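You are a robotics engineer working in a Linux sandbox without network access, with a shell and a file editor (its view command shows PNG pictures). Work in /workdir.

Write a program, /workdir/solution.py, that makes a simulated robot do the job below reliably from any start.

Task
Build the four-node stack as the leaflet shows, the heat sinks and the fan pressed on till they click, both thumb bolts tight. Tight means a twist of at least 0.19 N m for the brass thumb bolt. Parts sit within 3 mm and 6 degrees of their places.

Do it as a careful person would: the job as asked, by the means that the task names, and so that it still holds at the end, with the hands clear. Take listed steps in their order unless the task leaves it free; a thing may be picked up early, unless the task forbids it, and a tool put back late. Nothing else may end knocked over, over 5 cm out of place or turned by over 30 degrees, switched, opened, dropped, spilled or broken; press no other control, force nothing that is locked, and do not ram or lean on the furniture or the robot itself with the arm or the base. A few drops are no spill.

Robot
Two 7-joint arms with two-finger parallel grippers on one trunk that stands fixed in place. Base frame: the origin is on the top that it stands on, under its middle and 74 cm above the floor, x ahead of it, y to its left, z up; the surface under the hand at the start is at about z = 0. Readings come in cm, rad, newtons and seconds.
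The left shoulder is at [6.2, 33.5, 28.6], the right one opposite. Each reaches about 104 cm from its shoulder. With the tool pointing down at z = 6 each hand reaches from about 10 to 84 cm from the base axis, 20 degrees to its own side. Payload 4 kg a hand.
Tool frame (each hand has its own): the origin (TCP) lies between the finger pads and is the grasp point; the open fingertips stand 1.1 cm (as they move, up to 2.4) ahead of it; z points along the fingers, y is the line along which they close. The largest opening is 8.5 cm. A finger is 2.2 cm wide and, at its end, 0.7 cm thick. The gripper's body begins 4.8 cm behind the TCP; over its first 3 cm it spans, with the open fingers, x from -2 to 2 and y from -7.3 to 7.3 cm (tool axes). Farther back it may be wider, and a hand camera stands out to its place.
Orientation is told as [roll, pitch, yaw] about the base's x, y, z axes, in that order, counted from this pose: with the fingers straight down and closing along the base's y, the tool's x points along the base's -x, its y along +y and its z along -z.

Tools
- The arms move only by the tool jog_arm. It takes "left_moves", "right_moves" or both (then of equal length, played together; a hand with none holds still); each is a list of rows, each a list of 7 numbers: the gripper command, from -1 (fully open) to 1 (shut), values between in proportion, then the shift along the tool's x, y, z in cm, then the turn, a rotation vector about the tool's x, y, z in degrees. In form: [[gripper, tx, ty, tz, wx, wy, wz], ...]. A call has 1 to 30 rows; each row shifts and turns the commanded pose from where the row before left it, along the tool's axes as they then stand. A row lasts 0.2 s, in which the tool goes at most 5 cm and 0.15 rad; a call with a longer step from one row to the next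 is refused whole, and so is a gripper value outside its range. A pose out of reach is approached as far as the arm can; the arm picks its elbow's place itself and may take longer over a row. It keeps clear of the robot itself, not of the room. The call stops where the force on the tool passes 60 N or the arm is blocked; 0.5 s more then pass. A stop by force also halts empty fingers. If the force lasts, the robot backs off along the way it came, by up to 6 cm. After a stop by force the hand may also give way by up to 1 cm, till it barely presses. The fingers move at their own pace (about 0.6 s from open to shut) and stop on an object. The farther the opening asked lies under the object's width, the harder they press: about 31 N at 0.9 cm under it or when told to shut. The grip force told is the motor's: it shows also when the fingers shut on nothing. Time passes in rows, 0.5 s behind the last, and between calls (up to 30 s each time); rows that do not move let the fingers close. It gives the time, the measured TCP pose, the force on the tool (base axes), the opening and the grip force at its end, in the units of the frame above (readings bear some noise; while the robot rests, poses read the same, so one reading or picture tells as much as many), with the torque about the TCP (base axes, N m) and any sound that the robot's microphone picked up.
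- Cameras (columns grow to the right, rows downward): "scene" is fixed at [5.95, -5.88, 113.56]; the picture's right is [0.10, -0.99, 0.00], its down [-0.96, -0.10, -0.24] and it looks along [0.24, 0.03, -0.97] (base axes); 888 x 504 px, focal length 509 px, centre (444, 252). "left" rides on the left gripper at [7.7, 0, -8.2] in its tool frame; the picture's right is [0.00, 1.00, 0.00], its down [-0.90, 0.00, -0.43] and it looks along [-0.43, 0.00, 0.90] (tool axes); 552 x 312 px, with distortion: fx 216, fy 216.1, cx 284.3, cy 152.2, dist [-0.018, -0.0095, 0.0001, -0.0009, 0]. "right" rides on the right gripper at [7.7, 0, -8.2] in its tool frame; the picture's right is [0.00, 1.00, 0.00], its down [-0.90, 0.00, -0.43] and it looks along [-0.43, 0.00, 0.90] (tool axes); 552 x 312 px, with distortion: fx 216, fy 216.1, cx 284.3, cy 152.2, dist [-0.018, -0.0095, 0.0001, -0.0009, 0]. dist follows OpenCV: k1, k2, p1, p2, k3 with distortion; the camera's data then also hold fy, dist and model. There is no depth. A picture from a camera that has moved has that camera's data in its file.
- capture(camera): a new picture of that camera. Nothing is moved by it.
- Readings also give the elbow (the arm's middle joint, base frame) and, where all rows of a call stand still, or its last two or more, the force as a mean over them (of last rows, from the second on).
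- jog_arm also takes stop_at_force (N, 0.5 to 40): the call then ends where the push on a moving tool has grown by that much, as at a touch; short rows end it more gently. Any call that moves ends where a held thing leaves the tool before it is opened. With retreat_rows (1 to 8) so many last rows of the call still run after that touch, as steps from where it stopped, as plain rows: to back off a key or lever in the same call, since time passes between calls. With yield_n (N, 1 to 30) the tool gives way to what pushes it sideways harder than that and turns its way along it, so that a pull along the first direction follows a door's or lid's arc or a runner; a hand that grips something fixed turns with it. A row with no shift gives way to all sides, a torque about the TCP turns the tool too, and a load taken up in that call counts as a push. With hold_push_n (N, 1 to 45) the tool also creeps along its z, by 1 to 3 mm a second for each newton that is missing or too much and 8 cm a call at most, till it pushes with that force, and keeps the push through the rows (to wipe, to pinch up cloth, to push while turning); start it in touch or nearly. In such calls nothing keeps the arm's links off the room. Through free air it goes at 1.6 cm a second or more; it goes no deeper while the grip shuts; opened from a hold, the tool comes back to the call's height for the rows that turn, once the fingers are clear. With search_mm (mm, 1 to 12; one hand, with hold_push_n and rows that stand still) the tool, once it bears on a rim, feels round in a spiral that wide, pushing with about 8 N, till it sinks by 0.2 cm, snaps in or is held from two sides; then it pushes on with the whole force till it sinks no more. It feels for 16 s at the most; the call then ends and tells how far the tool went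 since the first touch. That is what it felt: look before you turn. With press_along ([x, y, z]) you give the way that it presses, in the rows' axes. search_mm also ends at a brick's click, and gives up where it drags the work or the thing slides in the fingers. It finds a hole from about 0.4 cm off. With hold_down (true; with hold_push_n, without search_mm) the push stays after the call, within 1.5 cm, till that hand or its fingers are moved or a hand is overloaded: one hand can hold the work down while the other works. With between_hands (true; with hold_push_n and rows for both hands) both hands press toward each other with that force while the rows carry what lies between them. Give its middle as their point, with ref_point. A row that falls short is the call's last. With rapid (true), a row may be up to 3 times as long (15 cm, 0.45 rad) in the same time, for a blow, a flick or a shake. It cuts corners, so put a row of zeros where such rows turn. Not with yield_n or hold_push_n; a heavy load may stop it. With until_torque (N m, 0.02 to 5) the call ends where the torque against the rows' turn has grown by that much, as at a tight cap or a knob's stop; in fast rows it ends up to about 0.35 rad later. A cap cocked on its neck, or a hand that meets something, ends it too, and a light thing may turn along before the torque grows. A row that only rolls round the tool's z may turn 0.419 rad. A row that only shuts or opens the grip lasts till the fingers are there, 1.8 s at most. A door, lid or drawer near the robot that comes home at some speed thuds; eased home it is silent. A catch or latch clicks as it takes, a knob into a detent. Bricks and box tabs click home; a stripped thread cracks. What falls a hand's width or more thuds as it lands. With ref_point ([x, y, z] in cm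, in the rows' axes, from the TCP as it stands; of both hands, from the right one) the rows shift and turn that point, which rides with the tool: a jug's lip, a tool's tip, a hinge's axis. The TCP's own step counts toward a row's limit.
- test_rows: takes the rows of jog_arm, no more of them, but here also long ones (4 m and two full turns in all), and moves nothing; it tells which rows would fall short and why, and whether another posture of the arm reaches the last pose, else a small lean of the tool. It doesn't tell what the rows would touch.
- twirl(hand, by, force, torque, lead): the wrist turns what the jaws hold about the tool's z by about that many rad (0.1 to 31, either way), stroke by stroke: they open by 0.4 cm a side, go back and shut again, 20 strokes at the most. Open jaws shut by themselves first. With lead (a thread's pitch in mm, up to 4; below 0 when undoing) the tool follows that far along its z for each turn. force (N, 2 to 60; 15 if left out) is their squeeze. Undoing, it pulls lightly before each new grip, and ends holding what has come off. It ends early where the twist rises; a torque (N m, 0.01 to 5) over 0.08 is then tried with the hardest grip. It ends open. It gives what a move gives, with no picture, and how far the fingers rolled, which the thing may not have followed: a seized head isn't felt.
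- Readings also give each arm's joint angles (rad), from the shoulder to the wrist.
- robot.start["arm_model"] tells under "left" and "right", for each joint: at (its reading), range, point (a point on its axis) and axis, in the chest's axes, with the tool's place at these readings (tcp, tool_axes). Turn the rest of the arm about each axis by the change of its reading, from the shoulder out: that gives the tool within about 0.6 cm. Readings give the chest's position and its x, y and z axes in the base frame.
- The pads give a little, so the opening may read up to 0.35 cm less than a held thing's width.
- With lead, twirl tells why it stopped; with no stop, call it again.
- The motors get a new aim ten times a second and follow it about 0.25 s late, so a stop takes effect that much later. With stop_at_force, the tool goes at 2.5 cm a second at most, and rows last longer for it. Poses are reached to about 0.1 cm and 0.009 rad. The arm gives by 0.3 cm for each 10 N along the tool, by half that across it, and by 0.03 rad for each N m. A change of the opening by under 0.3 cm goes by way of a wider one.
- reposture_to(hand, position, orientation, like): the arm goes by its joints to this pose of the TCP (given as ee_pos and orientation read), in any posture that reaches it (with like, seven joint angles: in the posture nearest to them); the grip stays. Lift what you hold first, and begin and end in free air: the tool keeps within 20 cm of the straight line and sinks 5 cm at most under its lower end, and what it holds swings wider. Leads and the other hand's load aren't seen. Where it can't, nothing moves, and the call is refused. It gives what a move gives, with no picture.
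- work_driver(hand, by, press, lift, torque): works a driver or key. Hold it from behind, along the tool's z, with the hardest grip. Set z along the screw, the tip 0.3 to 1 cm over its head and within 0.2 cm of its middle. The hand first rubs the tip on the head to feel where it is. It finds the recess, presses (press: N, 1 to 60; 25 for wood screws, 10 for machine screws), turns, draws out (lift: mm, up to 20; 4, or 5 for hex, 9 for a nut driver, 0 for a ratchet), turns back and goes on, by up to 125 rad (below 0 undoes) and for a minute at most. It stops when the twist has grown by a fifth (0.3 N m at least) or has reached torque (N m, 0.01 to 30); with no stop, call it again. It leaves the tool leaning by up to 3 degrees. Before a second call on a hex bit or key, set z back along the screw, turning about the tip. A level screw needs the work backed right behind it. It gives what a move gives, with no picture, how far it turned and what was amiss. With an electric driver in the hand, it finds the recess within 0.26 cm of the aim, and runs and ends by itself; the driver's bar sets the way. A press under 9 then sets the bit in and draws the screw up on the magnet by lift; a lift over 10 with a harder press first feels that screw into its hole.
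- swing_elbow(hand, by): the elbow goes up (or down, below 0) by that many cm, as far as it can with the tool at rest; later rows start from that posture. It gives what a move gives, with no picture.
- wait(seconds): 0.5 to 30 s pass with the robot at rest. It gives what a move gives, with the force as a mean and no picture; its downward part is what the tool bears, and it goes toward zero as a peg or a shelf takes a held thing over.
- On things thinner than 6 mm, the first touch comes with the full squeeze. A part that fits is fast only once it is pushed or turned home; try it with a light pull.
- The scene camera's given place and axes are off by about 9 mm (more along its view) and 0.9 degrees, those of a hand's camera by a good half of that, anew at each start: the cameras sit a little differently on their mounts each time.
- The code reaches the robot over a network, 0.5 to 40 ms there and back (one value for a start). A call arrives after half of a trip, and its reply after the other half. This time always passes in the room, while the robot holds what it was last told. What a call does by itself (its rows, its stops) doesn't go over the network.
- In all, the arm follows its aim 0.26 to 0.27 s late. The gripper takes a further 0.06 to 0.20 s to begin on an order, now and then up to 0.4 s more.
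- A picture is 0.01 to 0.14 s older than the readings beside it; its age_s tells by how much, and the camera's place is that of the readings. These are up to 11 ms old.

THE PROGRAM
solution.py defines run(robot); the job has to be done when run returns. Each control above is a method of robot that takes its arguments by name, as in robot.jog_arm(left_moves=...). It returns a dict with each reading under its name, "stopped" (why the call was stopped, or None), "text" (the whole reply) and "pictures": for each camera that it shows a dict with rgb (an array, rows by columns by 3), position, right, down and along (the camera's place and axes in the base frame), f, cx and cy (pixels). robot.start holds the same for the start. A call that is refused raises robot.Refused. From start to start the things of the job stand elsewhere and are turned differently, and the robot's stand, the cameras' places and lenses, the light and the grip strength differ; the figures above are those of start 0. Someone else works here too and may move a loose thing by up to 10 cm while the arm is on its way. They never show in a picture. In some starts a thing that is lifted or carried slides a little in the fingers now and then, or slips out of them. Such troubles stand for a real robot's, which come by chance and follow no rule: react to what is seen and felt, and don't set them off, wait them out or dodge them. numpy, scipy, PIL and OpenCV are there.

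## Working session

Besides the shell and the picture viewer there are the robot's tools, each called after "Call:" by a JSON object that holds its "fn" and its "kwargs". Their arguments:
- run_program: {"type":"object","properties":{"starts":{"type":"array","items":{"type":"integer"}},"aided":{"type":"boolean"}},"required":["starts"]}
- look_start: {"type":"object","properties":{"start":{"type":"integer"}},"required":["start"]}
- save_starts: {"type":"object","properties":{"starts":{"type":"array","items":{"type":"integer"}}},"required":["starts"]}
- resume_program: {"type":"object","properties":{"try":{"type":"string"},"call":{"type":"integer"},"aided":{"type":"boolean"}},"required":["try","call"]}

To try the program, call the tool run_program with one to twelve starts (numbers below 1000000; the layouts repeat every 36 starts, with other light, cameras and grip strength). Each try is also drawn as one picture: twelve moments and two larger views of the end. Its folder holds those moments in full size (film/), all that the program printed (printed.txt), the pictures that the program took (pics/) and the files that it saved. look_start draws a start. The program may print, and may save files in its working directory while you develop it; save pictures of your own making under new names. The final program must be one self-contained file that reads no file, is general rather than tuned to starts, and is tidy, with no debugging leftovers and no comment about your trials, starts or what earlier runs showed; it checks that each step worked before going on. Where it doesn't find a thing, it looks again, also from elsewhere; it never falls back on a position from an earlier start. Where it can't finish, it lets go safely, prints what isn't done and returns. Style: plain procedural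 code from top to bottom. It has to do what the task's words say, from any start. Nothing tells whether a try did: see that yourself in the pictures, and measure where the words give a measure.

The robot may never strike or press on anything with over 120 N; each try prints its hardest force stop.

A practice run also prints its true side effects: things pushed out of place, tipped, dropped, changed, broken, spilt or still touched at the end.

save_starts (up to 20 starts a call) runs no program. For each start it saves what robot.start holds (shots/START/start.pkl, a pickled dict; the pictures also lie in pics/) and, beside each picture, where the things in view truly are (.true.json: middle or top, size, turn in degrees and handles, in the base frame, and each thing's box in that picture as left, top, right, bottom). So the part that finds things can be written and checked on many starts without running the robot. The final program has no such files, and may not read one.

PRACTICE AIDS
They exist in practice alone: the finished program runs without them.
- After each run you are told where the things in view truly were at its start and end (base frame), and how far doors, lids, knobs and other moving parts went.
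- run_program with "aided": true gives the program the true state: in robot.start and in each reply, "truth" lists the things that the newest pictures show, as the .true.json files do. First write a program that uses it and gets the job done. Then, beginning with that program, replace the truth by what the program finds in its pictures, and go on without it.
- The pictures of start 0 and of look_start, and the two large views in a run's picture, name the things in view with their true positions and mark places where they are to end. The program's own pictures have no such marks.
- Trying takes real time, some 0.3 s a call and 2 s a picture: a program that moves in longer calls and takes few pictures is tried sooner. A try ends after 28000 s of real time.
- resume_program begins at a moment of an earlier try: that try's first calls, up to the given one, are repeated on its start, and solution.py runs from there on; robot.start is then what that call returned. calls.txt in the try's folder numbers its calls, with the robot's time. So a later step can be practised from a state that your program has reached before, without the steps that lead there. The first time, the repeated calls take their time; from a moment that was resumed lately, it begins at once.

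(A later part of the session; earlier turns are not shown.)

Call:
{"fn": "run_program", "kwargs": {"starts": [14,15,16,17,18,20,21,22,23,24,25]}}

```text
start 14: the program ran to its end; ended at 70 s after 52 calls; force stops 0; side effects: none; picture: runs/019_start14/film.png
truly, at the start (base frame, cm): stack base middle [29.5, -32.3, 1.0], turned -100.0 degrees; blue deck middle [42.4, 1.6, 1.7], turned -91.0 degrees; node board middle [29.2, -62.6, 2.4], turned -4.0 degrees; silver drive middle [46.2, -40.5, 1.6], turned 0.0 degrees; green deck middle [11.6, -14.4, 1.7], turned -53.0 degrees; node board middle [18.1, -58.9, 1.8], turned 52.0 degrees; silver drive middle [46.2, -44.5, 1.6], turned 0.0 degrees; yellow deck middle [17.3, 4.0, 1.7], turned -84.0 degrees; node board middle [15.4, -40.7, 0.8], turned -2.0 degrees; silver drive middle [46.2, -48.5, 1.6], turned 0.0 degrees; red deck middle [39.4, -13.9, 1.7], turned -25.0 degrees; node board middle [42.6, -59.9, 1.2], turned -134.0 degrees; silver drive middle [61.7, -57.3, 1.1], turned -78.0 degrees; white roof middle [44.1, -30.8, 0.6], turned -93.0 degrees; black heat sink middle [6.2, -49.7, 0.7], turned 159.0 degrees; black heat sink middle [43.4, -67.8, 0.7], turned 153.0 degrees
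truly, at the end (base frame, cm): stack base middle [29.5, -32.3, 1.0], turned -100.0 degrees; blue deck middle [42.4, 1.6, 1.7], turned -91.0 degrees; node board middle [29.2, -62.6, 2.4], turned -4.0 degrees; silver drive middle [46.2, -40.5, 1.6], turned 0.0 degrees; green deck middle [11.6, -14.4, 1.7], turned -53.0 degrees; node board middle [18.1, -58.9, 1.8], turned 52.0 degrees; silver drive middle [46.2, -44.5, 1.6], turned 0.0 degrees; yellow deck middle [17.3, 4.0, 1.7], turned -84.0 degrees; node board middle [15.4, -40.7, 0.8], turned -2.0 degrees; silver drive middle [46.2, -48.5, 1.6], turned 0.0 degrees; red deck middle [39.4, -13.9, 1.7], turned -25.0 degrees; node board middle [42.6, -59.9, 1.2], turned -134.0 degrees; silver drive middle [61.7, -57.3, 1.1], turned -78.0 degrees; white roof middle [44.1, -30.8, 0.6], turned -93.0 degrees; black heat sink middle [6.2, -49.7, 0.7], turned 159.0 degrees; black heat sink middle [43.4, -67.8, 0.7], turned 153.0 degrees

start 15: the program ran to its end; ended at 78 s after 55 calls; force stops 0; side effects: none; picture: runs/019_start15/film.png
truly, at the start (base frame, cm): stack base middle [30.8, -38.4, 1.0], turned -89.0 degrees; blue deck middle [40.5, -8.2, 1.7], turned -95.0 degrees; node board middle [30.6, -54.5, 2.6], turned -122.0 degrees; silver drive middle [53.2, -81.3, 1.1], turned 51.0 degrees; green deck middle [29.0, -22.9, 1.7], turned -92.0 degrees; node board middle [15.6, -48.2, 0.8], turned -40.0 degrees; silver drive middle [47.4, -53.5, 1.6], turned 4.0 degrees; yellow deck middle [18.4, -5.8, 1.7], turned -83.0 degrees; node board middle [42.5, -39.4, 1.9], turned -89.0 degrees; silver drive middle [49.6, -71.9, 1.1], turned -106.0 degrees; red deck middle [41.7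, -23.2, 1.7], turned -88.0 degrees; node board middle [30.9, -78.2, 1.2], turned 57.0 degrees; silver drive middle [12.7, -69.2, 1.1], turned 71.0 degrees; white roof middle [44.7, -39.5, 0.6], turned -92.0 degrees; black heat sink middle [36.1, -80.2, 0.7], turned -73.0 degrees; black heat sink middle [13.9, -81.0, 0.7], turned -180.0 degrees
truly, at the end (base frame, cm): stack base middle [30.8, -38.4, 1.0], turned -89.0 degrees; blue deck middle [40.5, -8.2, 1.7], turned -95.0 degrees; node board middle [30.6, -54.5, 2.6], turned -122.0 degrees; silver drive middle [53.2, -81.3, 1.1], turned 51.0 degrees; green deck middle [29.0, -22.9, 1.7], turned -92.0 degrees; node board middle [15.6, -48.2, 0.8], turned -40.0 degrees; silver drive middle [47.4, -53.5, 1.6], turned 4.0 degrees; yellow deck middle [18.4, -5.8, 1.7], turned -83.0 degrees; node board middle [42.5, -39.4, 1.9], turned -89.0 degrees; silver drive middle [49.6, -71.9, 1.1], turned -106.0 degrees; red deck middle [41.7, -23.2, 1.7], turned -88.0 degrees; node board middle [30.9, -78.2, 1.2], turned 57.0 degrees; silver drive middle [12.7, -69.2, 1.1], turned 71.0 degrees; white roof middle [44.7, -39.5, 0.6], turned -92.0 degrees; black heat sink middle [36.1, -80.2, 0.7], turned -73.0 degrees; black heat sink middle [13.9, -81.0, 0.7], turned -180.0 degrees

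start 16: the program ran to its end; ended at 76 s after 56 calls; force stops 0; side effects: none; picture: runs/019_start16/film.png
truly, at the start (base frame, cm): stack base middle [28.9, -9.3, 1.0], turned -103.0 degrees; blue deck middle [47.3, 21.5, 1.7], turned -95.0 degrees; node board middle [28.7, -24.6, 2.5], turned -68.0 degrees; silver drive middle [13.9, -12.8, 1.1], turned 110.0 degrees; green deck middle [27.7, 6.8, 1.7], turned -92.0 degrees; node board middle [45.3, -43.6, 0.8], turned -113.0 degrees; silver drive middle [46.2, -24.5, 1.6], turned 0.0 degrees; yellow deck middle [8.2, 15.1, 1.7], turned -64.0 degrees; node board middle [17.0, -40.3, 0.8], turned -57.0 degrees; silver drive middle [28.3, -49.6, 1.1], turned 133.0 degrees; red deck middle [41.7, 6.8, 1.7], turned -88.0 degrees; node board middle [47.2, -8.6, 1.9], turned 176.0 degrees; silver drive middle [46.2, -32.5, 1.6], turned 0.0 degrees; white roof middle [45.4, -7.4, 0.6], turned -92.0 degrees; black heat sink middle [52.1, -49.0, 0.7], turned -154.0 degrees; black heat sink middle [9.0, -23.6, 0.7], turned -97.0 degrees
truly, at the end (base frame, cm): stack base middle [28.9, -9.3, 1.0], turned -103.0 degrees; blue deck middle [47.3, 21.5, 1.7], turned -95.0 degrees; node board middle [28.7, -24.6, 2.5], turned -68.0 degrees; silver drive middle [13.9, -12.8, 1.1], turned 110.0 degrees; green deck middle [27.7, 6.8, 1.7], turned -92.0 degrees; node board middle [45.3, -43.6, 0.8], turned -113.0 degrees; silver drive middle [46.2, -24.5, 1.6], turned 0.0 degrees; yellow deck middle [8.2, 15.1, 1.7], turned -64.0 degrees; node board middle [17.0, -40.3, 0.8], turned -57.0 degrees; silver drive middle [28.3, -49.6, 1.1], turned 133.0 degrees; red deck middle [41.7, 6.8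, 1.7], turned -88.0 degrees; node board middle [47.2, -8.6, 1.9], turned 176.0 degrees; silver drive middle [46.2, -32.5, 1.6], turned 0.0 degrees; white roof middle [45.4, -7.4, 0.6], turned -92.0 degrees; black heat sink middle [52.1, -49.0, 0.7], turned -154.0 degrees; black heat sink middle [9.0, -23.6, 0.7], turned -97.0 degrees

start 17: the program ran to its end; ended at 70 s after 54 calls; force stops 0; side effects: none; picture: runs/019_start17/film.png
truly, at the start (base frame, cm): stack base middle [20.1, -21.5, 1.0], turned -166.0 degrees; blue deck middle [44.6, 10.5, 1.7], turned -102.0 degrees; node board middle [35.0, -54.8, 1.9], turned 163.0 degrees; silver drive middle [57.2, -59.5, 1.1], turned -170.0 degrees; green deck middle [15.1, -3.5, 1.7], turned -69.0 degrees; node board middle [20.6, -55.2, 1.8], turned -154.0 degrees; silver drive middle [45.1, -47.4, 1.1], turned -129.0 degrees; yellow deck middle [17.7, 15.7, 1.7], turned -175.0 degrees; node board middle [17.0, -37.8, 0.8], turned -80.0 degrees; silver drive middle [45.6, -38.4, 1.6], turned 1.0 degrees; red deck middle [35.2, -5.0, 1.7], turned -9.0 degrees; node board middle [45.2, -22.2, 1.9], turned 155.0 degrees; silver drive middle [66.2, -56.2, 1.1], turned 83.0 degrees; white roof middle [44.7, -19.5, 0.6], turned -92.0 degrees; black heat sink middle [28.3, -58.2, 0.7], turned 111.0 degrees; black heat sink middle [45.5, -58.0, 0.7], turned -66.0 degrees
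truly, at the end (base frame, cm): stack base middle [20.1, -21.5, 1.0], turned -166.0 degrees; blue deck middle [44.6, 10.5, 1.7], turned -102.0 degrees; node board middle [35.0, -54.8, 1.9], turned 163.0 degrees; silver drive middle [57.2, -59.5, 1.1], turned -170.0 degrees; green deck middle [15.1, -3.5, 1.7], turned -69.0 degrees; node board middle [20.6, -55.2, 1.8], turned -154.0 degrees; silver drive middle [45.1, -47.4, 1.1], turned -129.0 degrees; yellow deck middle [17.7, 15.7, 1.7], turned -175.0 degrees; node board middle [17.0, -37.8, 0.8], turned -80.0 degrees; silver drive middle [45.6, -38.4, 1.6], turned 1.0 degrees; red deck middle [35.2, -5.0, 1.7], turned -9.0 degrees; node board middle [45.2, -22.2, 1.9], turned 155.0 degrees; silver drive middle [66.2, -56.2, 1.1], turned 83.0 degrees; white roof middle [44.7, -19.5, 0.6], turned -92.0 degrees; black heat sink middle [28.3, -58.2, 0.7], turned 111.0 degrees; black heat sink middle [45.5, -58.0, 0.7], turned -66.0 degrees

start 18: the program ran to its end; ended at 67 s after 54 calls; force stops 0; side effects: none; picture: runs/019_start18/film.png
truly, at the start (base frame, cm): stack base middle [27.3, -22.2, 1.0], turned -90.0 degrees; blue deck middle [45.8, 12.7, 1.7], turned -10.0 degrees; node board middle [25.1, -52.5, 2.4], turned -177.0 degrees; silver drive middle [45.4, -29.4, 1.6], turned 0.0 degrees; green deck middle [11.7, -8.8, 1.7], turned -97.0 degrees; node board middle [15.0, -41.5, 0.8], turned 2.0 degrees; silver drive middle [60.8, -56.9, 1.1], turned -175.0 degrees; yellow deck middle [24.7, 11.7, 1.7], turned -112.0 degrees; node board middle [34.3, -34.3, 2.4], turned -6.0 degrees; silver drive middle [45.3, -37.4, 1.6], turned 0.0 degrees; red deck middle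 [43.1, -4.6, 1.7], turned 111.0 degrees; node board middle [43.5, -49.1, 1.5], turned -101.0 degrees; silver drive middle [45.3, -41.4, 1.6], turned 0.0 degrees; white roof middle [44.8, -19.8, 0.6], turned -3.0 degrees; black heat sink middle [47.6, -49.4, 0.7], turned -18.0 degrees; black heat sink middle [44.1, -61.1, 0.7], turned 175.0 degrees
truly, at the end (base frame, cm): stack base middle [27.3, -22.2, 1.0], turned -90.0 degrees; blue deck middle [45.8, 12.7, 1.7], turned -10.0 degrees; node board middle [25.1, -52.5, 2.4], turned -177.0 degrees; silver drive middle [45.4, -29.4, 1.6], turned 0.0 degrees; green deck middle [11.7, -8.8, 1.7], turned -97.0 degrees; node board middle [15.0, -41.5, 0.8], turned 2.0 degrees; silver drive middle [60.8, -56.9, 1.1], turned -175.0 degrees; yellow deck middle [24.7, 11.7, 1.7], turned -112.0 degrees; node board middle [34.3, -34.3, 2.4], turned -6.0 degrees; silver drive middle [45.3, -37.4, 1.6], turned 0.0 degrees; red deck middle [43.1, -4.6, 1.7], turned 111.0 degrees; node board middle [43.5, -49.1, 1.5], turned -101.0 degrees; silver drive middle [45.3, -41.4, 1.6], turned 0.0 degrees; white roof middle [44.8, -19.8, 0.6], turned -3.0 degrees; black heat sink middle [47.6, -49.4, 0.7], turned -18.0 degrees; black heat sink middle [44.1, -61.1, 0.7], turned 175.0 degrees

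start 20: the program ran to its end; ended at 76 s after 56 calls; force stops 0; side effects: none; picture: runs/019_start20/film.png
truly, at the start (base frame, cm): stack base middle [27.3, -2.9, 1.0], turned -91.0 degrees; blue deck middle [43.8, 31.3, 1.7], turned -97.0 degrees; node board middle [20.9, -19.4, 2.0], turned -121.0 degrees; silver drive middle [46.2, -10.5, 1.6], turned 0.0 degrees; green deck middle [18.7, 13.0, 1.7], turned -9.0 degrees; node board middle [31.4, -36.1, 1.9], turned 37.0 degrees; silver drive middle [46.2, -14.5, 1.6], turned 0.0 degrees; yellow deck middle [21.7, 31.8, 1.7], turned 29.0 degrees; node board middle [42.0, 2.9, 1.9], turned -75.0 degrees; silver drive middle [46.2, -18.5, 1.6], turned 0.0 degrees; red deck middle [44.5, 16.3, 1.7], turned -82.0 degrees; node board middle [63.3, -33.0, 0.8], turned 174.0 degrees; silver drive middle [44.0, -38.0, 1.1], turned 178.0 degrees; white roof middle [41.3, -0.1, 0.6], turned -93.0 degrees; black heat sink middle [59.9, -26.6, 0.7], turned 150.0 degrees; black heat sink middle [54.1, -38.5, 0.7], turned -74.0 degrees
truly, at the end (base frame, cm): stack base middle [27.3, -2.9, 1.0], turned -91.0 degrees; blue deck middle [43.8, 31.3, 1.7], turned -97.0 degrees; node board middle [20.9, -19.4, 2.0], turned -121.0 degrees; silver drive middle [46.2, -10.5, 1.6], turned 0.0 degrees; green deck middle [18.7, 13.0, 1.7], turned -9.0 degrees; node board middle [31.4, -36.1, 1.9], turned 37.0 degrees; silver drive middle [46.2, -14.5, 1.6], turned 0.0 degrees; yellow deck middle [21.7, 31.8, 1.7], turned 29.0 degrees; node board middle [42.0, 2.9, 1.9], turned -75.0 degrees; silver drive middle [46.2, -18.5, 1.6], turned 0.0 degrees; red deck middle [44.5, 16.3, 1.7], turned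 -82.0 degrees; node board middle [63.3, -33.0, 0.8], turned 174.0 degrees; silver drive middle [44.0, -38.0, 1.1], turned 178.0 degrees; white roof middle [41.3, -0.1, 0.6], turned -93.0 degrees; black heat sink middle [59.9, -26.6, 0.7], turned 150.0 degrees; black heat sink middle [54.1, -38.5, 0.7], turned -74.0 degrees

start 21: the program ran to its end; ended at 69 s after 54 calls; force stops 0; side effects: none; picture: runs/019_start21/film.png
truly, at the start (base frame, cm): stack base middle [24.5, -18.6, 1.0], turned -94.0 degrees; blue deck middle [35.5, 11.6, 1.7], turned -88.0 degrees; silver drive middle [41.9, -29.3, 1.6], turned -1.0 degrees; green deck middle [18.7, -2.6, 1.7], turned -89.0 degrees; node board middle [18.2, -60.0, 0.8], turned 23.0 degrees; silver drive middle [61.9, -43.7, 1.1], turned 163.0 degrees; yellow deck middle [17.2, 12.2, 1.7], turned -93.0 degrees; node board middle [23.8, -33.7, 2.4], turned -23.0 degrees; silver drive middle [41.7, -37.3, 1.6], turned -1.0 degrees; red deck middle [39.6, -4.9, 1.7], turned 84.0 degrees; silver drive middle [63.8, -49.8, 1.1], turned -137.0 degrees; white roof middle [39.4, -19.8, 0.6], turned -5.0 degrees; black heat sink middle [39.2, -62.7, 0.7], turned 151.0 degrees; black heat sink middle [54.8, -49.8, 0.7], turned 44.0 degrees; black heat sink middle [26.3, -58.2, 0.7], turned -40.0 degrees; black heat sink middle [51.9, -55.8, 0.7], turned -30.0 degrees
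truly, at the end (base frame, cm): stack base middle [24.5, -18.6, 1.0], turned -94.0 degrees; blue deck middle [35.5, 11.6, 1.7], turned -88.0 degrees; node board middle [11.6, -49.1, 0.8], turned 27.0 degrees; silver drive middle [41.9, -29.3, 1.6], turned -1.0 degrees; green deck middle [18.7, -2.6, 1.7], turned -89.0 degrees; node board middle [18.2, -60.0, 0.8], turned 23.0 degrees; silver drive middle [61.9, -43.7, 1.1], turned 163.0 degrees; yellow deck middle [17.2, 12.2, 1.7], turned -93.0 degrees; node board middle [23.8, -33.7, 2.4], turned -23.0 degrees; silver drive middle [41.7, -37.3, 1.6], turned -1.0 degrees; red deck middle [39.6, -4.9, 1.7], turned 84.0 degrees; node board middle [11.9, -19.4, 0.8], turned 71.0 degrees; silver drive middle [63.8, -49.8, 1.1], turned -137.0 degrees; white roof middle [39.4, -19.8, 0.6], turned -5.0 degrees; black heat sink middle [39.2, -62.7, 0.7], turned 151.0 degrees; black heat sink middle [54.8, -49.8, 0.7], turned 44.0 degrees

start 22: the program ran to its end; ended at 68 s after 54 calls; force stops 0; side effects: none; picture: runs/019_start22/film.png
truly, at the start (base frame, cm): stack base middle [28.7, -21.0, 1.0], turned -90.0 degrees; blue deck middle [44.8, 11.7, 1.7], turned -146.0 degrees; node board middle [17.8, -23.6, 0.8], turned 92.0 degrees; silver drive middle [46.2, -30.5, 1.6], turned 0.0 degrees; green deck middle [46.4, -3.4, 1.7], turned 1.0 degrees; node board middle [34.1, -46.3, 2.5], turned 83.0 degrees; silver drive middle [46.2, -34.5, 1.6], turned 0.0 degrees; yellow deck middle [18.5, 9.4, 1.7], turned -88.0 degrees; node board middle [40.9, -23.4, 1.9], turned -89.0 degrees; silver drive middle [59.0, -51.9, 1.1], turned 5.0 degrees; red deck middle [65.1, 9.4, 1.7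], turned 96.0 degrees; node board middle [32.2, -59.6, 0.8], turned 22.0 degrees; silver drive middle [68.3, -46.8, 1.1], turned -155.0 degrees; white roof middle [46.1, -19.6, 0.6], turned -93.0 degrees; black heat sink middle [42.0, -56.4, 0.7], turned 123.0 degrees; black heat sink middle [56.6, -58.2, 0.7], turned 85.0 degrees
truly, at the end (base frame, cm): stack base middle [28.7, -21.0, 1.0], turned -90.0 degrees; blue deck middle [44.8, 11.7, 1.7], turned -146.0 degrees; node board middle [17.8, -23.6, 0.8], turned 92.0 degrees; silver drive middle [46.2, -30.5, 1.6], turned 0.0 degrees; green deck middle [46.4, -3.4, 1.7], turned 1.0 degrees; node board middle [34.1, -46.3, 2.5], turned 83.0 degrees; silver drive middle [46.2, -34.5, 1.6], turned 0.0 degrees; yellow deck middle [18.5, 9.4, 1.7], turned -88.0 degrees; node board middle [40.9, -23.4, 1.9], turned -89.0 degrees; silver drive middle [59.0, -51.9, 1.1], turned 5.0 degrees; red deck middle [65.1, 9.4, 1.7], turned 96.0 degrees; node board middle [32.2, -59.6, 0.8], turned 22.0 degrees; silver drive middle [68.3, -46.8, 1.1], turned -155.0 degrees; white roof middle [46.1, -19.6, 0.6], turned -93.0 degrees; black heat sink middle [42.0, -56.4, 0.7], turned 123.0 degrees; black heat sink middle [56.6, -58.2, 0.7], turned 85.0 degrees

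start 23: the program ran to its end; ended at 76 s after 57 calls; force stops 0; side effects: none; picture: runs/019_start23/film.png
truly, at the start (base frame, cm): stack base middle [25.8, 1.3, 1.0], turned -66.0 degrees; blue deck middle [44.8, 31.2, 1.7], turned -67.0 degrees; node board middle [17.1, -16.2, 1.2], turned -69.0 degrees; silver drive middle [66.2, -27.9, 1.1], turned 0.0 degrees; green deck middle [19.0, 17.8, 1.7], turned 4.0 degrees; node board middle [16.1, -32.5, 1.8], turned 101.0 degrees; silver drive middle [52.9, -18.6, 1.1], turned 94.0 degrees; yellow deck middle [20.8, 34.7, 1.7], turned -81.0 degrees; node board middle [30.1, -18.6, 2.4], turned -29.0 degrees; silver drive middle [62.4, -39.6, 1.1], turned -155.0 degrees; red deck middle [45.1, 15.0, 1.7], turned -100.0 degrees; node board middle [35.6, -33.2, 2.1], turned -96.0 degrees; silver drive middle [46.1, -32.9, 1.1], turned 48.0 degrees; white roof middle [46.1, -0.1, 0.6], turned -84.0 degrees; black heat sink middle [59.9, -33.3, 0.7], turned 126.0 degrees; black heat sink middle [50.9, -39.8, 0.7], turned -1.0 degrees
truly, at the end (base frame, cm): stack base middle [25.8, 1.3, 1.0], turned -66.0 degrees; blue deck middle [44.8, 31.2, 1.7], turned -67.0 degrees; node board middle [17.1, -16.2, 1.2], turned -69.0 degrees; silver drive middle [66.2, -27.9, 1.1], turned 0.0 degrees; green deck middle [19.0, 17.8, 1.7], turned 4.0 degrees; node board middle [16.1, -32.5, 1.8], turned 101.0 degrees; silver drive middle [52.9, -18.6, 1.1], turned 94.0 degrees; yellow deck middle [20.8, 34.7, 1.7], turned -81.0 degrees; node board middle [30.1, -18.6, 2.4], turned -29.0 degrees; silver drive middle [62.4, -39.6, 1.1], turned -155.0 degrees; red deck middle [45.1, 15.0,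 1.7], turned -100.0 degrees; node board middle [35.6, -33.2, 2.1], turned -96.0 degrees; silver drive middle [46.1, -32.9, 1.1], turned 48.0 degrees; white roof middle [46.1, -0.1, 0.6], turned -84.0 degrees; black heat sink middle [59.9, -33.3, 0.7], turned 126.0 degrees; black heat sink middle [50.9, -39.8, 0.7], turned -1.0 degrees

start 24: the program ran to its end; ended at 73 s after 55 calls; force stops 0; side effects: none; picture: runs/019_start24/film.png
truly, at the start (base frame, cm): stack base middle [25.9, -16.8, 1.0], turned 146.0 degrees; blue deck middle [41.8, 17.4, 1.7], turned -89.0 degrees; node board middle [21.7, -33.0, 2.3], turned -95.0 degrees; silver drive middle [46.0, -25.0, 1.6], turned 3.0 degrees; green deck middle [22.8, 1.4, 1.7], turned 86.0 degrees; node board middle [19.0, -44.1, 1.9], turned 160.0 degrees; silver drive middle [44.7, -45.5, 1.1], turned -175.0 degrees; yellow deck middle [27.7, 18.0, 1.7], turned -95.0 degrees; node board middle [34.6, -32.4, 2.4], turned -90.0 degrees; silver drive middle [33.6, -57.1, 1.1], turned 151.0 degrees; red deck middle [38.1, 1.0, 1.7], turned -80.0 degrees; node board middle [24.7, -54.9, 0.8], turned 93.0 degrees; silver drive middle [62.7, -43.6, 1.1], turned 10.0 degrees; white roof middle [44.7, -14.5, 0.6], turned -92.0 degrees; black heat sink middle [39.9, -54.5, 0.7], turned 70.0 degrees; black heat sink middle [31.4, -52.3, 0.7], turned 9.0 degrees
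truly, at the end (base frame, cm): stack base middle [25.9, -16.8, 1.0], turned 146.0 degrees; blue deck middle [41.8, 17.4, 1.7], turned -89.0 degrees; node board middle [21.7, -33.0, 2.3], turned -95.0 degrees; silver drive middle [46.0, -25.0, 1.6], turned 3.0 degrees; green deck middle [22.8, 1.4, 1.7], turned 86.0 degrees; node board middle [19.0, -44.1, 1.9], turned 160.0 degrees; silver drive middle [44.7, -45.5, 1.1], turned -175.0 degrees; yellow deck middle [27.7, 18.0, 1.7], turned -95.0 degrees; node board middle [34.6, -32.4, 2.4], turned -90.0 degrees; silver drive middle [33.6, -57.1, 1.1], turned 151.0 degrees; red deck middle [38.1, 1.0, 1.7], turned -80.0 degrees; node board middle [24.7, -54.9, 0.8], turned 93.0 degrees; silver drive middle [62.7, -43.6, 1.1], turned 10.0 degrees; white roof middle [44.7, -14.5, 0.6], turned -92.0 degrees; black heat sink middle [39.9, -54.5, 0.7], turned 70.0 degrees; black heat sink middle [31.4, -52.3, 0.7], turned 9.0 degrees

start 25: the program ran to its end; ended at 73 s after 55 calls; force stops 0; side effects: none; picture: runs/019_start25/film.png
truly, at the start (base frame, cm): stack base middle [23.9, -16.8, 1.0], turned 116.0 degrees; blue deck middle [43.6, 16.1, 1.7], turned -93.0 degrees; node board middle [18.7, -39.9, 2.3], turned -55.0 degrees; silver drive middle [44.6, -28.4, 1.6], turned -1.0 degrees; green deck middle [25.8, 0.7, 1.7], turned 167.0 degrees; node board middle [21.9, -54.6, 0.8], turned 34.0 degrees; silver drive middle [45.3, -46.6, 1.1], turned -160.0 degrees; yellow deck middle [27.1, 16.5, 1.7], turned -80.0 degrees; node board middle [45.8, -53.8, 2.0], turned 12.0 degrees; silver drive middle [61.1, -51.2, 1.1], turned 89.0 degrees; red deck middle [45.6, 0.7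, 1.7], turned 65.0 degrees; node board middle [35.3, -32.1, 2.4], turned -94.0 degrees; silver drive middle [44.5, -40.4, 1.6], turned -1.0 degrees; white roof middle [41.7, -17.8, 0.6], turned -102.0 degrees; black heat sink middle [15.6, -39.9, 0.7], turned -75.0 degrees; black heat sink middle [64.2, -43.1, 0.7], turned 150.0 degrees
truly, at the end (base frame, cm): stack base middle [23.9, -16.8, 1.0], turned 116.0 degrees; blue deck middle [43.6, 16.1, 1.7], turned -93.0 degrees; node board middle [18.7, -39.9, 2.3], turned -55.0 degrees; silver drive middle [44.6, -28.4, 1.6], turned -1.0 degrees; green deck middle [25.8, 0.7, 1.7], turned 167.0 degrees; node board middle [21.9, -54.6, 0.8], turned 34.0 degrees; silver drive middle [45.3, -46.6, 1.1], turned -160.0 degrees; yellow deck middle [27.1, 16.5, 1.7], turned -80.0 degrees; node board middle [45.8, -53.8, 2.0], turned 12.0 degrees; silver drive middle [61.1, -51.2, 1.1], turned 89.0 degrees; red deck middle [45.6, 0.7, 1.7], turned 65.0 degrees; node board middle [35.3, -32.1, 2.4], turned -94.0 degrees; silver drive middle [44.5, -40.4, 1.6], turned -1.0 degrees; white roof middle [41.7, -17.8, 0.6], turned -102.0 degrees; black heat sink middle [15.6, -39.9, 0.7], turned -75.0 degrees; black heat sink middle [64.2, -43.1, 0.7], turned 150.0 degrees
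```

Call:
{"fn": "run_program", "kwargs": {"starts": [26,27,28,29,30,31,32,33,34,35]}}

```text
start 26: the program ran to its end; ended at 76 s after 56 calls; force stops 0; side effects: none; picture: runs/020_start26/film.png
truly, at the start (base frame, cm): stack base middle [22.6, -8.1, 1.0], turned 88.0 degrees; blue deck middle [44.2, 25.4, 1.7], turned -64.0 degrees; node board middle [17.6, -37.5, 0.8], turned 76.0 degrees; silver drive middle [44.7, -13.9, 1.6], turned 6.0 degrees; green deck middle [16.9, 9.4, 1.7], turned 127.0 degrees; node board middle [30.2, -26.8, 2.2], turned -6.0 degrees; silver drive middle [62.0, -30.6, 1.1], turned 171.0 degrees; yellow deck middle [26.6, 28.0, 1.7], turned -94.0 degrees; node board middle [39.1, -4.7, 1.9], turned -89.0 degrees; silver drive middle [69.6, -34.5, 1.1], turned -70.0 degrees; red deck middle [40.6, 9.3, 1.7], turned 166.0 degrees; node board middle [44.0, -39.7, 0.8], turned 105.0 degrees; silver drive middle [45.9, -25.8, 1.6], turned 6.0 degrees; white roof middle [44.1, -4.6, 0.6], turned -179.0 degrees; black heat sink middle [30.9, -43.2, 0.7], turned -81.0 degrees; black heat sink middle [62.8, -37.5, 0.7], turned -54.0 degrees
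truly, at the end (base frame, cm): stack base middle [22.6, -8.1, 1.0], turned 88.0 degrees; blue deck middle [44.2, 25.4, 1.7], turned -64.0 degrees; node board middle [17.6, -37.5, 0.8], turned 76.0 degrees; silver drive middle [44.7, -13.9, 1.6], turned 6.0 degrees; green deck middle [16.9, 9.4, 1.7], turned 127.0 degrees; node board middle [30.2, -26.8, 2.2], turned -6.0 degrees; silver drive middle [62.0, -30.6, 1.1], turned 171.0 degrees; yellow deck middle [26.6, 28.0, 1.7], turned -94.0 degrees; node board middle [39.1, -4.7, 1.9], turned -89.0 degrees; silver drive middle [69.6, -34.5, 1.1], turned -70.0 degrees; red deck middle [40.6, 9.3, 1.7], turned 166.0 degrees; node board middle [44.0, -39.7, 0.8], turned 105.0 degrees; silver drive middle [45.9, -25.8, 1.6], turned 6.0 degrees; white roof middle [44.1, -4.6, 0.6], turned -179.0 degrees; black heat sink middle [30.9, -43.2, 0.7], turned -81.0 degrees; black heat sink middle [62.8, -37.5, 0.7], turned -54.0 degrees

start 27: the program ran to its end; ended at 72 s after 53 calls; force stops 0; side effects: none; picture: runs/020_start27/film.png
truly, at the start (base frame, cm): stack base middle [19.4, -13.9, 1.0], turned -3.0 degrees; blue deck middle [43.5, 17.3, 1.7], turned -80.0 degrees; node board middle [16.8, -31.7, 0.8], turned -61.0 degrees; silver drive middle [45.6, -26.0, 1.6], turned 2.0 degrees; green deck middle [22.4, 1.3, 1.7], turned 169.0 degrees; node board middle [43.7, -50.2, 0.8], turned 90.0 degrees; silver drive middle [45.7, -30.0, 1.6], turned 2.0 degrees; yellow deck middle [16.9, 20.2, 1.7], turned -175.0 degrees; node board middle [30.2, -27.1, 2.0], turned 84.0 degrees; silver drive middle [45.9, -34.0, 1.6], turned 2.0 degrees; red deck middle [42.4, 1.7, 1.7],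 turned 2.0 degrees; node board middle [46.4, -41.9, 1.6], turned 2.0 degrees; silver drive middle [64.2, -44.2, 1.1], turned -173.0 degrees; white roof middle [44.5, -14.9, 0.6], turned -90.0 degrees; black heat sink middle [50.3, -57.0, 0.7], turned 92.0 degrees; black heat sink middle [38.5, -52.6, 0.7], turned 164.0 degrees
truly, at the end (base frame, cm): stack base middle [19.4, -13.9, 1.0], turned -3.0 degrees; blue deck middle [43.5, 17.3, 1.7], turned -80.0 degrees; node board middle [16.8, -31.7, 0.8], turned -61.0 degrees; silver drive middle [45.6, -26.0, 1.6], turned 2.0 degrees; green deck middle [22.4, 1.3, 1.7], turned 169.0 degrees; node board middle [43.7, -50.2, 0.8], turned 90.0 degrees; silver drive middle [45.7, -30.0, 1.6], turned 2.0 degrees; yellow deck middle [16.9, 20.2, 1.7], turned -175.0 degrees; node board middle [30.2, -27.1, 2.0], turned 84.0 degrees; silver drive middle [45.9, -34.0, 1.6], turned 2.0 degrees; red deck middle [42.4, 1.7, 1.7], turned 2.0 degrees; node board middle [46.4, -41.9, 1.6], turned 2.0 degrees; silver drive middle [64.2, -44.2, 1.1], turned -173.0 degrees; white roof middle [44.5, -14.9, 0.6], turned -90.0 degrees; black heat sink middle [50.3, -57.0, 0.7], turned 92.0 degrees; black heat sink middle [17.6, -54.6, 0.7], turned 116.0 degrees

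start 28: the program ran to its end; ended at 73 s after 55 calls; force stops 0; side effects: none; picture: runs/020_start28/film.png
truly, at the start (base frame, cm): stack base middle [22.5, -16.8, 1.0], turned -153.0 degrees; blue deck middle [40.4, 16.4, 1.7], turned -92.0 degrees; node board middle [40.3, -18.2, 1.9], turned 42.0 degrees; silver drive middle [45.7, -27.8, 1.6], turned 4.0 degrees; green deck middle [28.2, -0.3, 1.7], turned -175.0 degrees; node board middle [25.8, -44.6, 2.4], turned -90.0 degrees; silver drive middle [63.0, -44.8, 1.1], turned -49.0 degrees; yellow deck middle [15.6, 16.7, 1.7], turned 26.0 degrees; node board middle [16.2, -46.8, 0.8], turned 12.0 degrees; silver drive middle [49.4, -45.3, 1.1], turned 79.0 degrees; red deck middle [44.0, 0.5, 1.7], turned -24.0 degrees; node board middle [35.6, -52.1, 1.7], turned -129.0 degrees; silver drive middle [46.2, -53.0, 1.1], turned -148.0 degrees; white roof middle [40.0, -17.0, 0.6], turned -100.0 degrees; black heat sink middle [23.3, -55.2, 0.7], turned 120.0 degrees; black heat sink middle [28.5, -53.8, 0.7], turned 27.0 degrees
truly, at the end (base frame, cm): stack base middle [22.5, -16.8, 1.0], turned -153.0 degrees; blue deck middle [40.4, 16.4, 1.7], turned -92.0 degrees; node board middle [40.3, -18.2, 1.9], turned 42.0 degrees; silver drive middle [45.7, -27.8, 1.6], turned 4.0 degrees; green deck middle [28.2, -0.3, 1.7], turned -175.0 degrees; node board middle [25.8, -44.6, 2.4], turned -90.0 degrees; silver drive middle [63.0, -44.8, 1.1], turned -49.0 degrees; yellow deck middle [15.6, 16.7, 1.7], turned 26.0 degrees; node board middle [16.2, -46.8, 0.8], turned 12.0 degrees; silver drive middle [49.4, -45.3, 1.1], turned 79.0 degrees; red deck middle [44.0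, 0.5, 1.7], turned -24.0 degrees; node board middle [35.6, -52.1, 1.7], turned -129.0 degrees; silver drive middle [46.2, -53.0, 1.1], turned -148.0 degrees; white roof middle [40.0, -17.0, 0.6], turned -100.0 degrees; black heat sink middle [23.3, -55.2, 0.7], turned 120.0 degrees; black heat sink middle [28.5, -53.8, 0.7], turned 27.0 degrees

start 29: the program ran to its end; ended at 72 s after 56 calls; force stops 0; side effects: none; picture: runs/020_start29/film.png
truly, at the start (base frame, cm): stack base middle [28.7, -6.0, 1.0], turned -90.0 degrees; blue deck middle [45.2, 27.1, 1.7], turned -94.0 degrees; node board middle [28.3, -43.1, 2.3], turned -73.0 degrees; silver drive middle [15.5, -10.7, 1.1], turned -26.0 degrees; green deck middle [27.1, 10.0, 1.7], turned -9.0 degrees; node board middle [19.0, -37.3, 2.8], turned -74.0 degrees; silver drive middle [44.7, -12.9, 1.1], turned -1.0 degrees; yellow deck middle [17.6, 26.2, 1.7], turned -87.0 degrees; node board middle [32.3, -18.8, 1.9], turned -3.0 degrees; silver drive middle [46.2, -23.5, 1.6], turned 0.0 degrees; red deck middle [40.9, 10.3, 1.7], turned -88.0 degrees; node board middle [44.7, -30.5, 2.1], turned 56.0 degrees; silver drive middle [44.5, -41.3, 1.1], turned 64.0 degrees; white roof middle [44.7, -4.5, 0.6], turned -92.0 degrees; black heat sink middle [38.0, -45.3, 0.7], turned -166.0 degrees; black heat sink middle [61.1, -40.9, 0.7], turned -175.0 degrees
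truly, at the end (base frame, cm): stack base middle [28.7, -6.0, 1.0], turned -90.0 degrees; blue deck middle [45.2, 27.1, 1.7], turned -94.0 degrees; node board middle [28.3, -43.1, 2.3], turned -73.0 degrees; silver drive middle [15.5, -10.7, 1.1], turned -26.0 degrees; green deck middle [27.1, 10.0, 1.7], turned -9.0 degrees; node board middle [19.0, -37.3, 2.8], turned -74.0 degrees; silver drive middle [44.7, -12.9, 1.1], turned -1.0 degrees; yellow deck middle [17.6, 26.2, 1.7], turned -87.0 degrees; node board middle [32.3, -18.8, 1.9], turned -3.0 degrees; silver drive middle [46.2, -23.5, 1.6], turned 0.0 degrees; red deck middle [40.9, 10.3, 1.7], turned -88.0 degrees; node board middle [44.7, -30.5, 2.1], turned 56.0 degrees; silver drive middle [44.5, -41.3, 1.1], turned 64.0 degrees; white roof middle [44.7, -4.5, 0.6], turned -92.0 degrees; black heat sink middle [38.0, -45.3, 0.7], turned -166.0 degrees; black heat sink middle [61.1, -40.9, 0.7], turned -175.0 degrees

start 30: the program ran to its end; ended at 74 s after 55 calls; force stops 0; side effects: none; picture: runs/020_start30/film.png
truly, at the start (base frame, cm): stack base middle [28.7, -1.0, 1.0], turned -90.0 degrees; blue deck middle [43.7, 32.3, 1.7], turned -86.0 degrees; node board middle [37.6, -35.6, 1.9], turned -56.0 degrees; silver drive middle [50.2, 16.7, 1.1], turned 110.0 degrees; green deck middle [19.3, 16.8, 1.7], turned -73.0 degrees; node board middle [16.0, -9.3, 0.8], turned -54.0 degrees; silver drive middle [46.2, -14.5, 1.6], turned 0.0 degrees; yellow deck middle [29.7, 32.8, 1.7], turned -90.0 degrees; node board middle [48.9, -3.3, 1.7], turned 43.0 degrees; silver drive middle [62.7, -32.1, 1.1], turned 92.0 degrees; red deck middle [40.3, 17.5,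 1.7], turned -85.0 degrees; node board middle [24.9, -34.2, 2.4], turned 12.0 degrees; silver drive middle [68.3, -35.1, 1.1], turned 144.0 degrees; white roof middle [45.3, 1.6, 0.6], turned 146.0 degrees; black heat sink middle [46.1, -32.5, 0.7], turned -48.0 degrees; black heat sink middle [59.0, -40.8, 0.7], turned -176.0 degrees
truly, at the end (base frame, cm): stack base middle [28.7, -1.0, 1.0], turned -90.0 degrees; blue deck middle [43.7, 32.3, 1.7], turned -86.0 degrees; node board middle [37.6, -35.6, 1.9], turned -56.0 degrees; silver drive middle [50.2, 16.7, 1.1], turned 110.0 degrees; green deck middle [19.3, 16.8, 1.7], turned -73.0 degrees; node board middle [16.0, -9.3, 0.8], turned -54.0 degrees; silver drive middle [46.2, -14.5, 1.6], turned 0.0 degrees; yellow deck middle [29.7, 32.8, 1.7], turned -90.0 degrees; node board middle [48.9, -3.3, 1.7], turned 43.0 degrees; silver drive middle [62.7, -32.1, 1.1], turned 92.0 degrees; red deck middle [40.3, 17.5, 1.7], turned -85.0 degrees; node board middle [24.9, -34.2, 2.4], turned 12.0 degrees; silver drive middle [68.3, -35.1, 1.1], turned 144.0 degrees; white roof middle [45.3, 1.6, 0.6], turned 146.0 degrees; black heat sink middle [46.1, -32.5, 0.7], turned -48.0 degrees; black heat sink middle [59.0, -40.8, 0.7], turned -176.0 degrees

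start 31: the program ran to its end; ended at 67 s after 54 calls; force stops 0; side effects: none; picture: runs/020_start31/film.png
truly, at the start (base frame, cm): stack base middle [27.2, -0.8, 1.0], turned -88.0 degrees; blue deck middle [44.1, 31.2, 1.7], turned -82.0 degrees; node board middle [24.4, -15.8, 2.4], turned -135.0 degrees; silver drive middle [46.2, -10.5, 1.6], turned 0.0 degrees; green deck middle [25.7, 15.9, 1.7], turned -119.0 degrees; node board middle [26.6, -32.7, 2.8], turned 76.0 degrees; silver drive middle [46.2, -14.5, 1.6], turned 0.0 degrees; yellow deck middle [21.5, 32.8, 1.7], turned 172.0 degrees; node board middle [44.4, -1.2, 1.9], turned 93.0 degrees; silver drive middle [40.4, -17.5, 1.1], turned 95.0 degrees; red deck middle [41.7, 16.8, 1.7], turned -88.0 degrees; node board middle [45.8, -39.3, 0.8], turned 83.0 degrees; silver drive middle [41.7, -28.3, 1.1], turned 61.0 degrees; white roof middle [44.1, 2.1, 0.6], turned -94.0 degrees; black heat sink middle [47.9, -30.1, 0.7], turned 125.0 degrees; black heat sink middle [54.6, -40.7, 0.7], turned 80.0 degrees
truly, at the end (base frame, cm): stack base middle [27.2, -0.8, 1.0], turned -88.0 degrees; blue deck middle [44.1, 31.2, 1.7], turned -82.0 degrees; node board middle [24.4, -15.8, 2.4], turned -135.0 degrees; silver drive middle [46.2, -10.5, 1.6], turned 0.0 degrees; green deck middle [25.7, 15.9, 1.7], turned -119.0 degrees; node board middle [26.6, -32.7, 2.8], turned 76.0 degrees; silver drive middle [46.2, -14.5, 1.6], turned 0.0 degrees; yellow deck middle [21.5, 32.8, 1.7], turned 172.0 degrees; node board middle [44.4, -1.2, 1.9], turned 93.0 degrees; silver drive middle [40.4, -17.5, 1.1], turned 95.0 degrees; red deck middle [41.7, 16.8, 1.7],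 turned -88.0 degrees; node board middle [45.8, -39.3, 0.8], turned 83.0 degrees; silver drive middle [41.7, -28.3, 1.1], turned 61.0 degrees; white roof middle [44.1, 2.1, 0.6], turned -94.0 degrees; black heat sink middle [47.9, -30.1, 0.7], turned 125.0 degrees; black heat sink middle [54.6, -40.7, 0.7], turned 80.0 degrees

start 32: the program ran to its end; ended at 79 s after 56 calls; force stops 0; side effects: none; picture: runs/020_start32/film.png
truly, at the start (base frame, cm): stack base middle [20.3, 0.9, 1.0], turned -10.0 degrees; blue deck middle [45.7, 32.7, 1.7], turned 80.0 degrees; node board middle [45.7, -40.6, 1.5], turned -6.0 degrees; silver drive middle [67.9, -28.5, 1.1], turned -148.0 degrees; green deck middle [22.8, 15.8, 1.7], turned -174.0 degrees; node board middle [34.5, -14.8, 2.6], turned -81.0 degrees; silver drive middle [46.4, -13.4, 1.6], turned -4.0 degrees; yellow deck middle [25.9, 31.6, 1.7], turned -167.0 degrees; node board middle [17.5, -18.7, 0.8], turned 92.0 degrees; silver drive middle [46.1, -17.4, 1.6], turned -4.0 degrees; red deck middle [42.2, 17.6, 1.7], turned -85.0 degrees; node board middle [40.2, 4.0, 1.9], turned 42.0 degrees; silver drive middle [45.0, -29.2, 1.1], turned -60.0 degrees; white roof middle [44.7, 0.5, 0.6], turned -92.0 degrees; black heat sink middle [61.9, -39.2, 0.7], turned -133.0 degrees; black heat sink middle [34.6, -38.5, 0.7], turned -117.0 degrees
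truly, at the end (base frame, cm): stack base middle [20.3, 0.9, 1.0], turned -10.0 degrees; blue deck middle [45.7, 32.7, 1.7], turned 80.0 degrees; node board middle [45.7, -40.6, 1.5], turned -6.0 degrees; silver drive middle [67.9, -28.5, 1.1], turned -148.0 degrees; green deck middle [22.8, 15.8, 1.7], turned -174.0 degrees; node board middle [34.5, -14.8, 2.6], turned -81.0 degrees; silver drive middle [46.4, -13.4, 1.6], turned -4.0 degrees; yellow deck middle [25.9, 31.6, 1.7], turned -167.0 degrees; node board middle [17.5, -18.7, 0.8], turned 92.0 degrees; silver drive middle [46.1, -17.4, 1.6], turned -4.0 degrees; red deck middle [42.2, 17.6, 1.7], turned -85.0 degrees; node board middle [40.2, 4.0, 1.9], turned 42.0 degrees; silver drive middle [45.0, -29.2, 1.1], turned -60.0 degrees; white roof middle [44.7, 0.5, 0.6], turned -92.0 degrees; black heat sink middle [61.9, -39.2, 0.7], turned -133.0 degrees; black heat sink middle [34.6, -38.5, 0.7], turned -117.0 degrees

start 33: the program ran to its end; ended at 83 s after 55 calls; force stops 0; side effects: none; picture: runs/020_start33/film.png
truly, at the start (base frame, cm): stack base middle [29.8, -41.4, 1.0], turned -93.0 degrees; blue deck middle [37.8, -7.4, 1.7], turned -87.0 degrees; node board middle [44.7, -50.0, 2.1], turned 106.0 degrees; silver drive middle [48.5, -16.3, 1.1], turned 101.0 degrees; green deck middle [21.2, -26.2, 1.7], turned -93.0 degrees; node board middle [25.8, -69.6, 2.4], turned -90.0 degrees; silver drive middle [12.7, -40.2, 1.1], turned 1.0 degrees; yellow deck middle [17.9, -11.1, 1.7], turned 5.0 degrees; node board middle [22.6, -57.9, 2.4], turned -15.0 degrees; silver drive middle [5.4, -64.7, 1.1], turned -29.0 degrees; red deck middle [40.3, -24.2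, 1.7], turned -91.0 degrees; node board middle [41.2, -73.3, 2.3], turned 155.0 degrees; silver drive middle [46.2, -61.4, 1.6], turned -1.0 degrees; white roof middle [44.3, -38.7, 0.6], turned -97.0 degrees; black heat sink middle [63.6, -68.3, 0.7], turned -76.0 degrees; black heat sink middle [46.3, -73.3, 0.7], turned -177.0 degrees
truly, at the end (base frame, cm): stack base middle [29.8, -41.4, 1.0], turned -93.0 degrees; blue deck middle [37.8, -7.4, 1.7], turned -87.0 degrees; node board middle [44.7, -50.0, 2.1], turned 106.0 degrees; silver drive middle [48.5, -16.3, 1.1], turned 101.0 degrees; green deck middle [21.2, -26.2, 1.7], turned -93.0 degrees; node board middle [25.8, -69.6, 2.4], turned -90.0 degrees; silver drive middle [12.7, -40.2, 1.1], turned 1.0 degrees; yellow deck middle [17.9, -11.1, 1.7], turned 5.0 degrees; node board middle [22.6, -57.9, 2.4], turned -15.0 degrees; silver drive middle [5.4, -64.7, 1.1], turned -29.0 degrees; red deck middle [40.3, -24.2, 1.7], turned -91.0 degrees; node board middle [41.2, -73.3, 2.3], turned 155.0 degrees; silver drive middle [46.2, -61.4, 1.6], turned -1.0 degrees; white roof middle [44.3, -38.7, 0.6], turned -97.0 degrees; black heat sink middle [63.6, -68.3, 0.7], turned -76.0 degrees; black heat sink middle [46.3, -73.3, 0.7], turned -177.0 degrees

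start 34: the program ran to its end; ended at 69 s after 54 calls; force stops 0; side effects: none; picture: runs/020_start34/film.png
truly, at the start (base frame, cm): stack base middle [21.0, -22.1, 1.0], turned 70.0 degrees; blue deck middle [40.1, 11.8, 1.7], turned -94.0 degrees; node board middle [25.8, -37.4, 2.4], turned -90.0 degrees; silver drive middle [46.2, -30.5, 1.6], turned 0.0 degrees; green deck middle [22.0, -4.2, 1.7], turned -87.0 degrees; node board middle [21.6, -49.3, 2.2], turned 101.0 degrees; silver drive middle [46.2, -34.5, 1.6], turned 0.0 degrees; yellow deck middle [11.3, 14.7, 1.7], turned 95.0 degrees; node board middle [36.4, -38.2, 2.4], turned 15.0 degrees; silver drive middle [57.9, -57.7, 1.1], turned 74.0 degrees; red deck middle [40.0, -3.4, 1.7], turned -91.0 degrees; node board middle [38.1, -20.5, 1.6], turned 30.0 degrees; silver drive middle [46.2, -42.5, 1.6], turned 0.0 degrees; white roof middle [44.8, -18.2, 0.6], turned 80.0 degrees; black heat sink middle [15.4, -35.3, 0.7], turned -148.0 degrees; black heat sink middle [22.6, -59.4, 0.7], turned 10.0 degrees
truly, at the end (base frame, cm): stack base middle [21.0, -22.1, 1.0], turned 70.0 degrees; blue deck middle [40.1, 11.8, 1.7], turned -94.0 degrees; node board middle [25.8, -37.4, 2.4], turned -90.0 degrees; silver drive middle [46.2, -30.5, 1.6], turned 0.0 degrees; green deck middle [22.0, -4.2, 1.7], turned -87.0 degrees; node board middle [21.6, -49.3, 2.2], turned 101.0 degrees; silver drive middle [46.2, -34.5, 1.6], turned 0.0 degrees; yellow deck middle [11.3, 14.7, 1.7], turned 95.0 degrees; node board middle [36.4, -38.2, 2.4], turned 15.0 degrees; silver drive middle [57.9, -57.7, 1.1], turned 74.0 degrees; red deck middle [40.0, -3.4, 1.7],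 turned -91.0 degrees; node board middle [38.1, -20.5, 1.6], turned 30.0 degrees; silver drive middle [46.2, -42.5, 1.6], turned 0.0 degrees; white roof middle [44.8, -18.2, 0.6], turned 80.0 degrees; black heat sink middle [15.4, -35.3, 0.7], turned -148.0 degrees; black heat sink middle [22.6, -59.4, 0.7], turned 10.0 degrees

start 35: the program ran to its end; ended at 70 s after 54 calls; force stops 0; side effects: none; picture: runs/020_start35/film.png
truly, at the start (base frame, cm): stack base middle [23.2, -22.5, 1.0], turned 174.0 degrees; blue deck middle [39.9, 12.5, 1.7], turned -167.0 degrees; node board middle [21.5, -35.6, 2.6], turned 85.0 degrees; silver drive middle [45.1, -30.2, 1.6], turned 2.0 degrees; green deck middle [18.5, -2.5, 1.7], turned 30.0 degrees; node board middle [20.0, -49.5, 1.7], turned 137.0 degrees; silver drive middle [45.3, -34.2, 1.6], turned 2.0 degrees; yellow deck middle [11.9, 14.3, 1.7], turned 5.0 degrees; node board middle [30.1, -37.4, 2.4], turned -75.0 degrees; silver drive middle [42.4, -58.5, 1.1], turned -20.0 degrees; red deck middle [43.5, -3.9, 1.7], turned -91.0 degrees; node board middle [38.6, -23.1, 1.7], turned 118.0 degrees; silver drive middle [66.7, -49.3, 1.1], turned 43.0 degrees; white roof middle [43.7, -18.7, 0.6], turned -84.0 degrees; black heat sink middle [61.4, -59.1, 0.7], turned -104.0 degrees; black heat sink middle [19.5, -38.8, 0.7], turned 109.0 degrees
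truly, at the end (base frame, cm): stack base middle [23.2, -22.5, 1.0], turned 174.0 degrees; blue deck middle [39.9, 12.5, 1.7], turned -167.0 degrees; node board middle [21.5, -35.6, 2.6], turned 85.0 degrees; silver drive middle [45.1, -30.2, 1.6], turned 2.0 degrees; green deck middle [18.5, -2.5, 1.7], turned 30.0 degrees; node board middle [20.0, -49.5, 1.7], turned 137.0 degrees; silver drive middle [45.3, -34.2, 1.6], turned 2.0 degrees; yellow deck middle [11.9, 14.3, 1.7], turned 5.0 degrees; node board middle [30.1, -37.4, 2.4], turned -75.0 degrees; silver drive middle [42.4, -58.5, 1.1], turned -20.0 degrees; red deck middle [43.5, -3.9, 1.7], turned -91.0 degrees; node board middle [38.6, -23.1, 1.7], turned 118.0 degrees; silver drive middle [66.7, -49.3, 1.1], turned 43.0 degrees; white roof middle [43.7, -18.7, 0.6], turned -84.0 degrees; black heat sink middle [61.4, -59.1, 0.7], turned -104.0 degrees; black heat sink middle [19.5, -38.8, 0.7], turned 109.0 degrees
```

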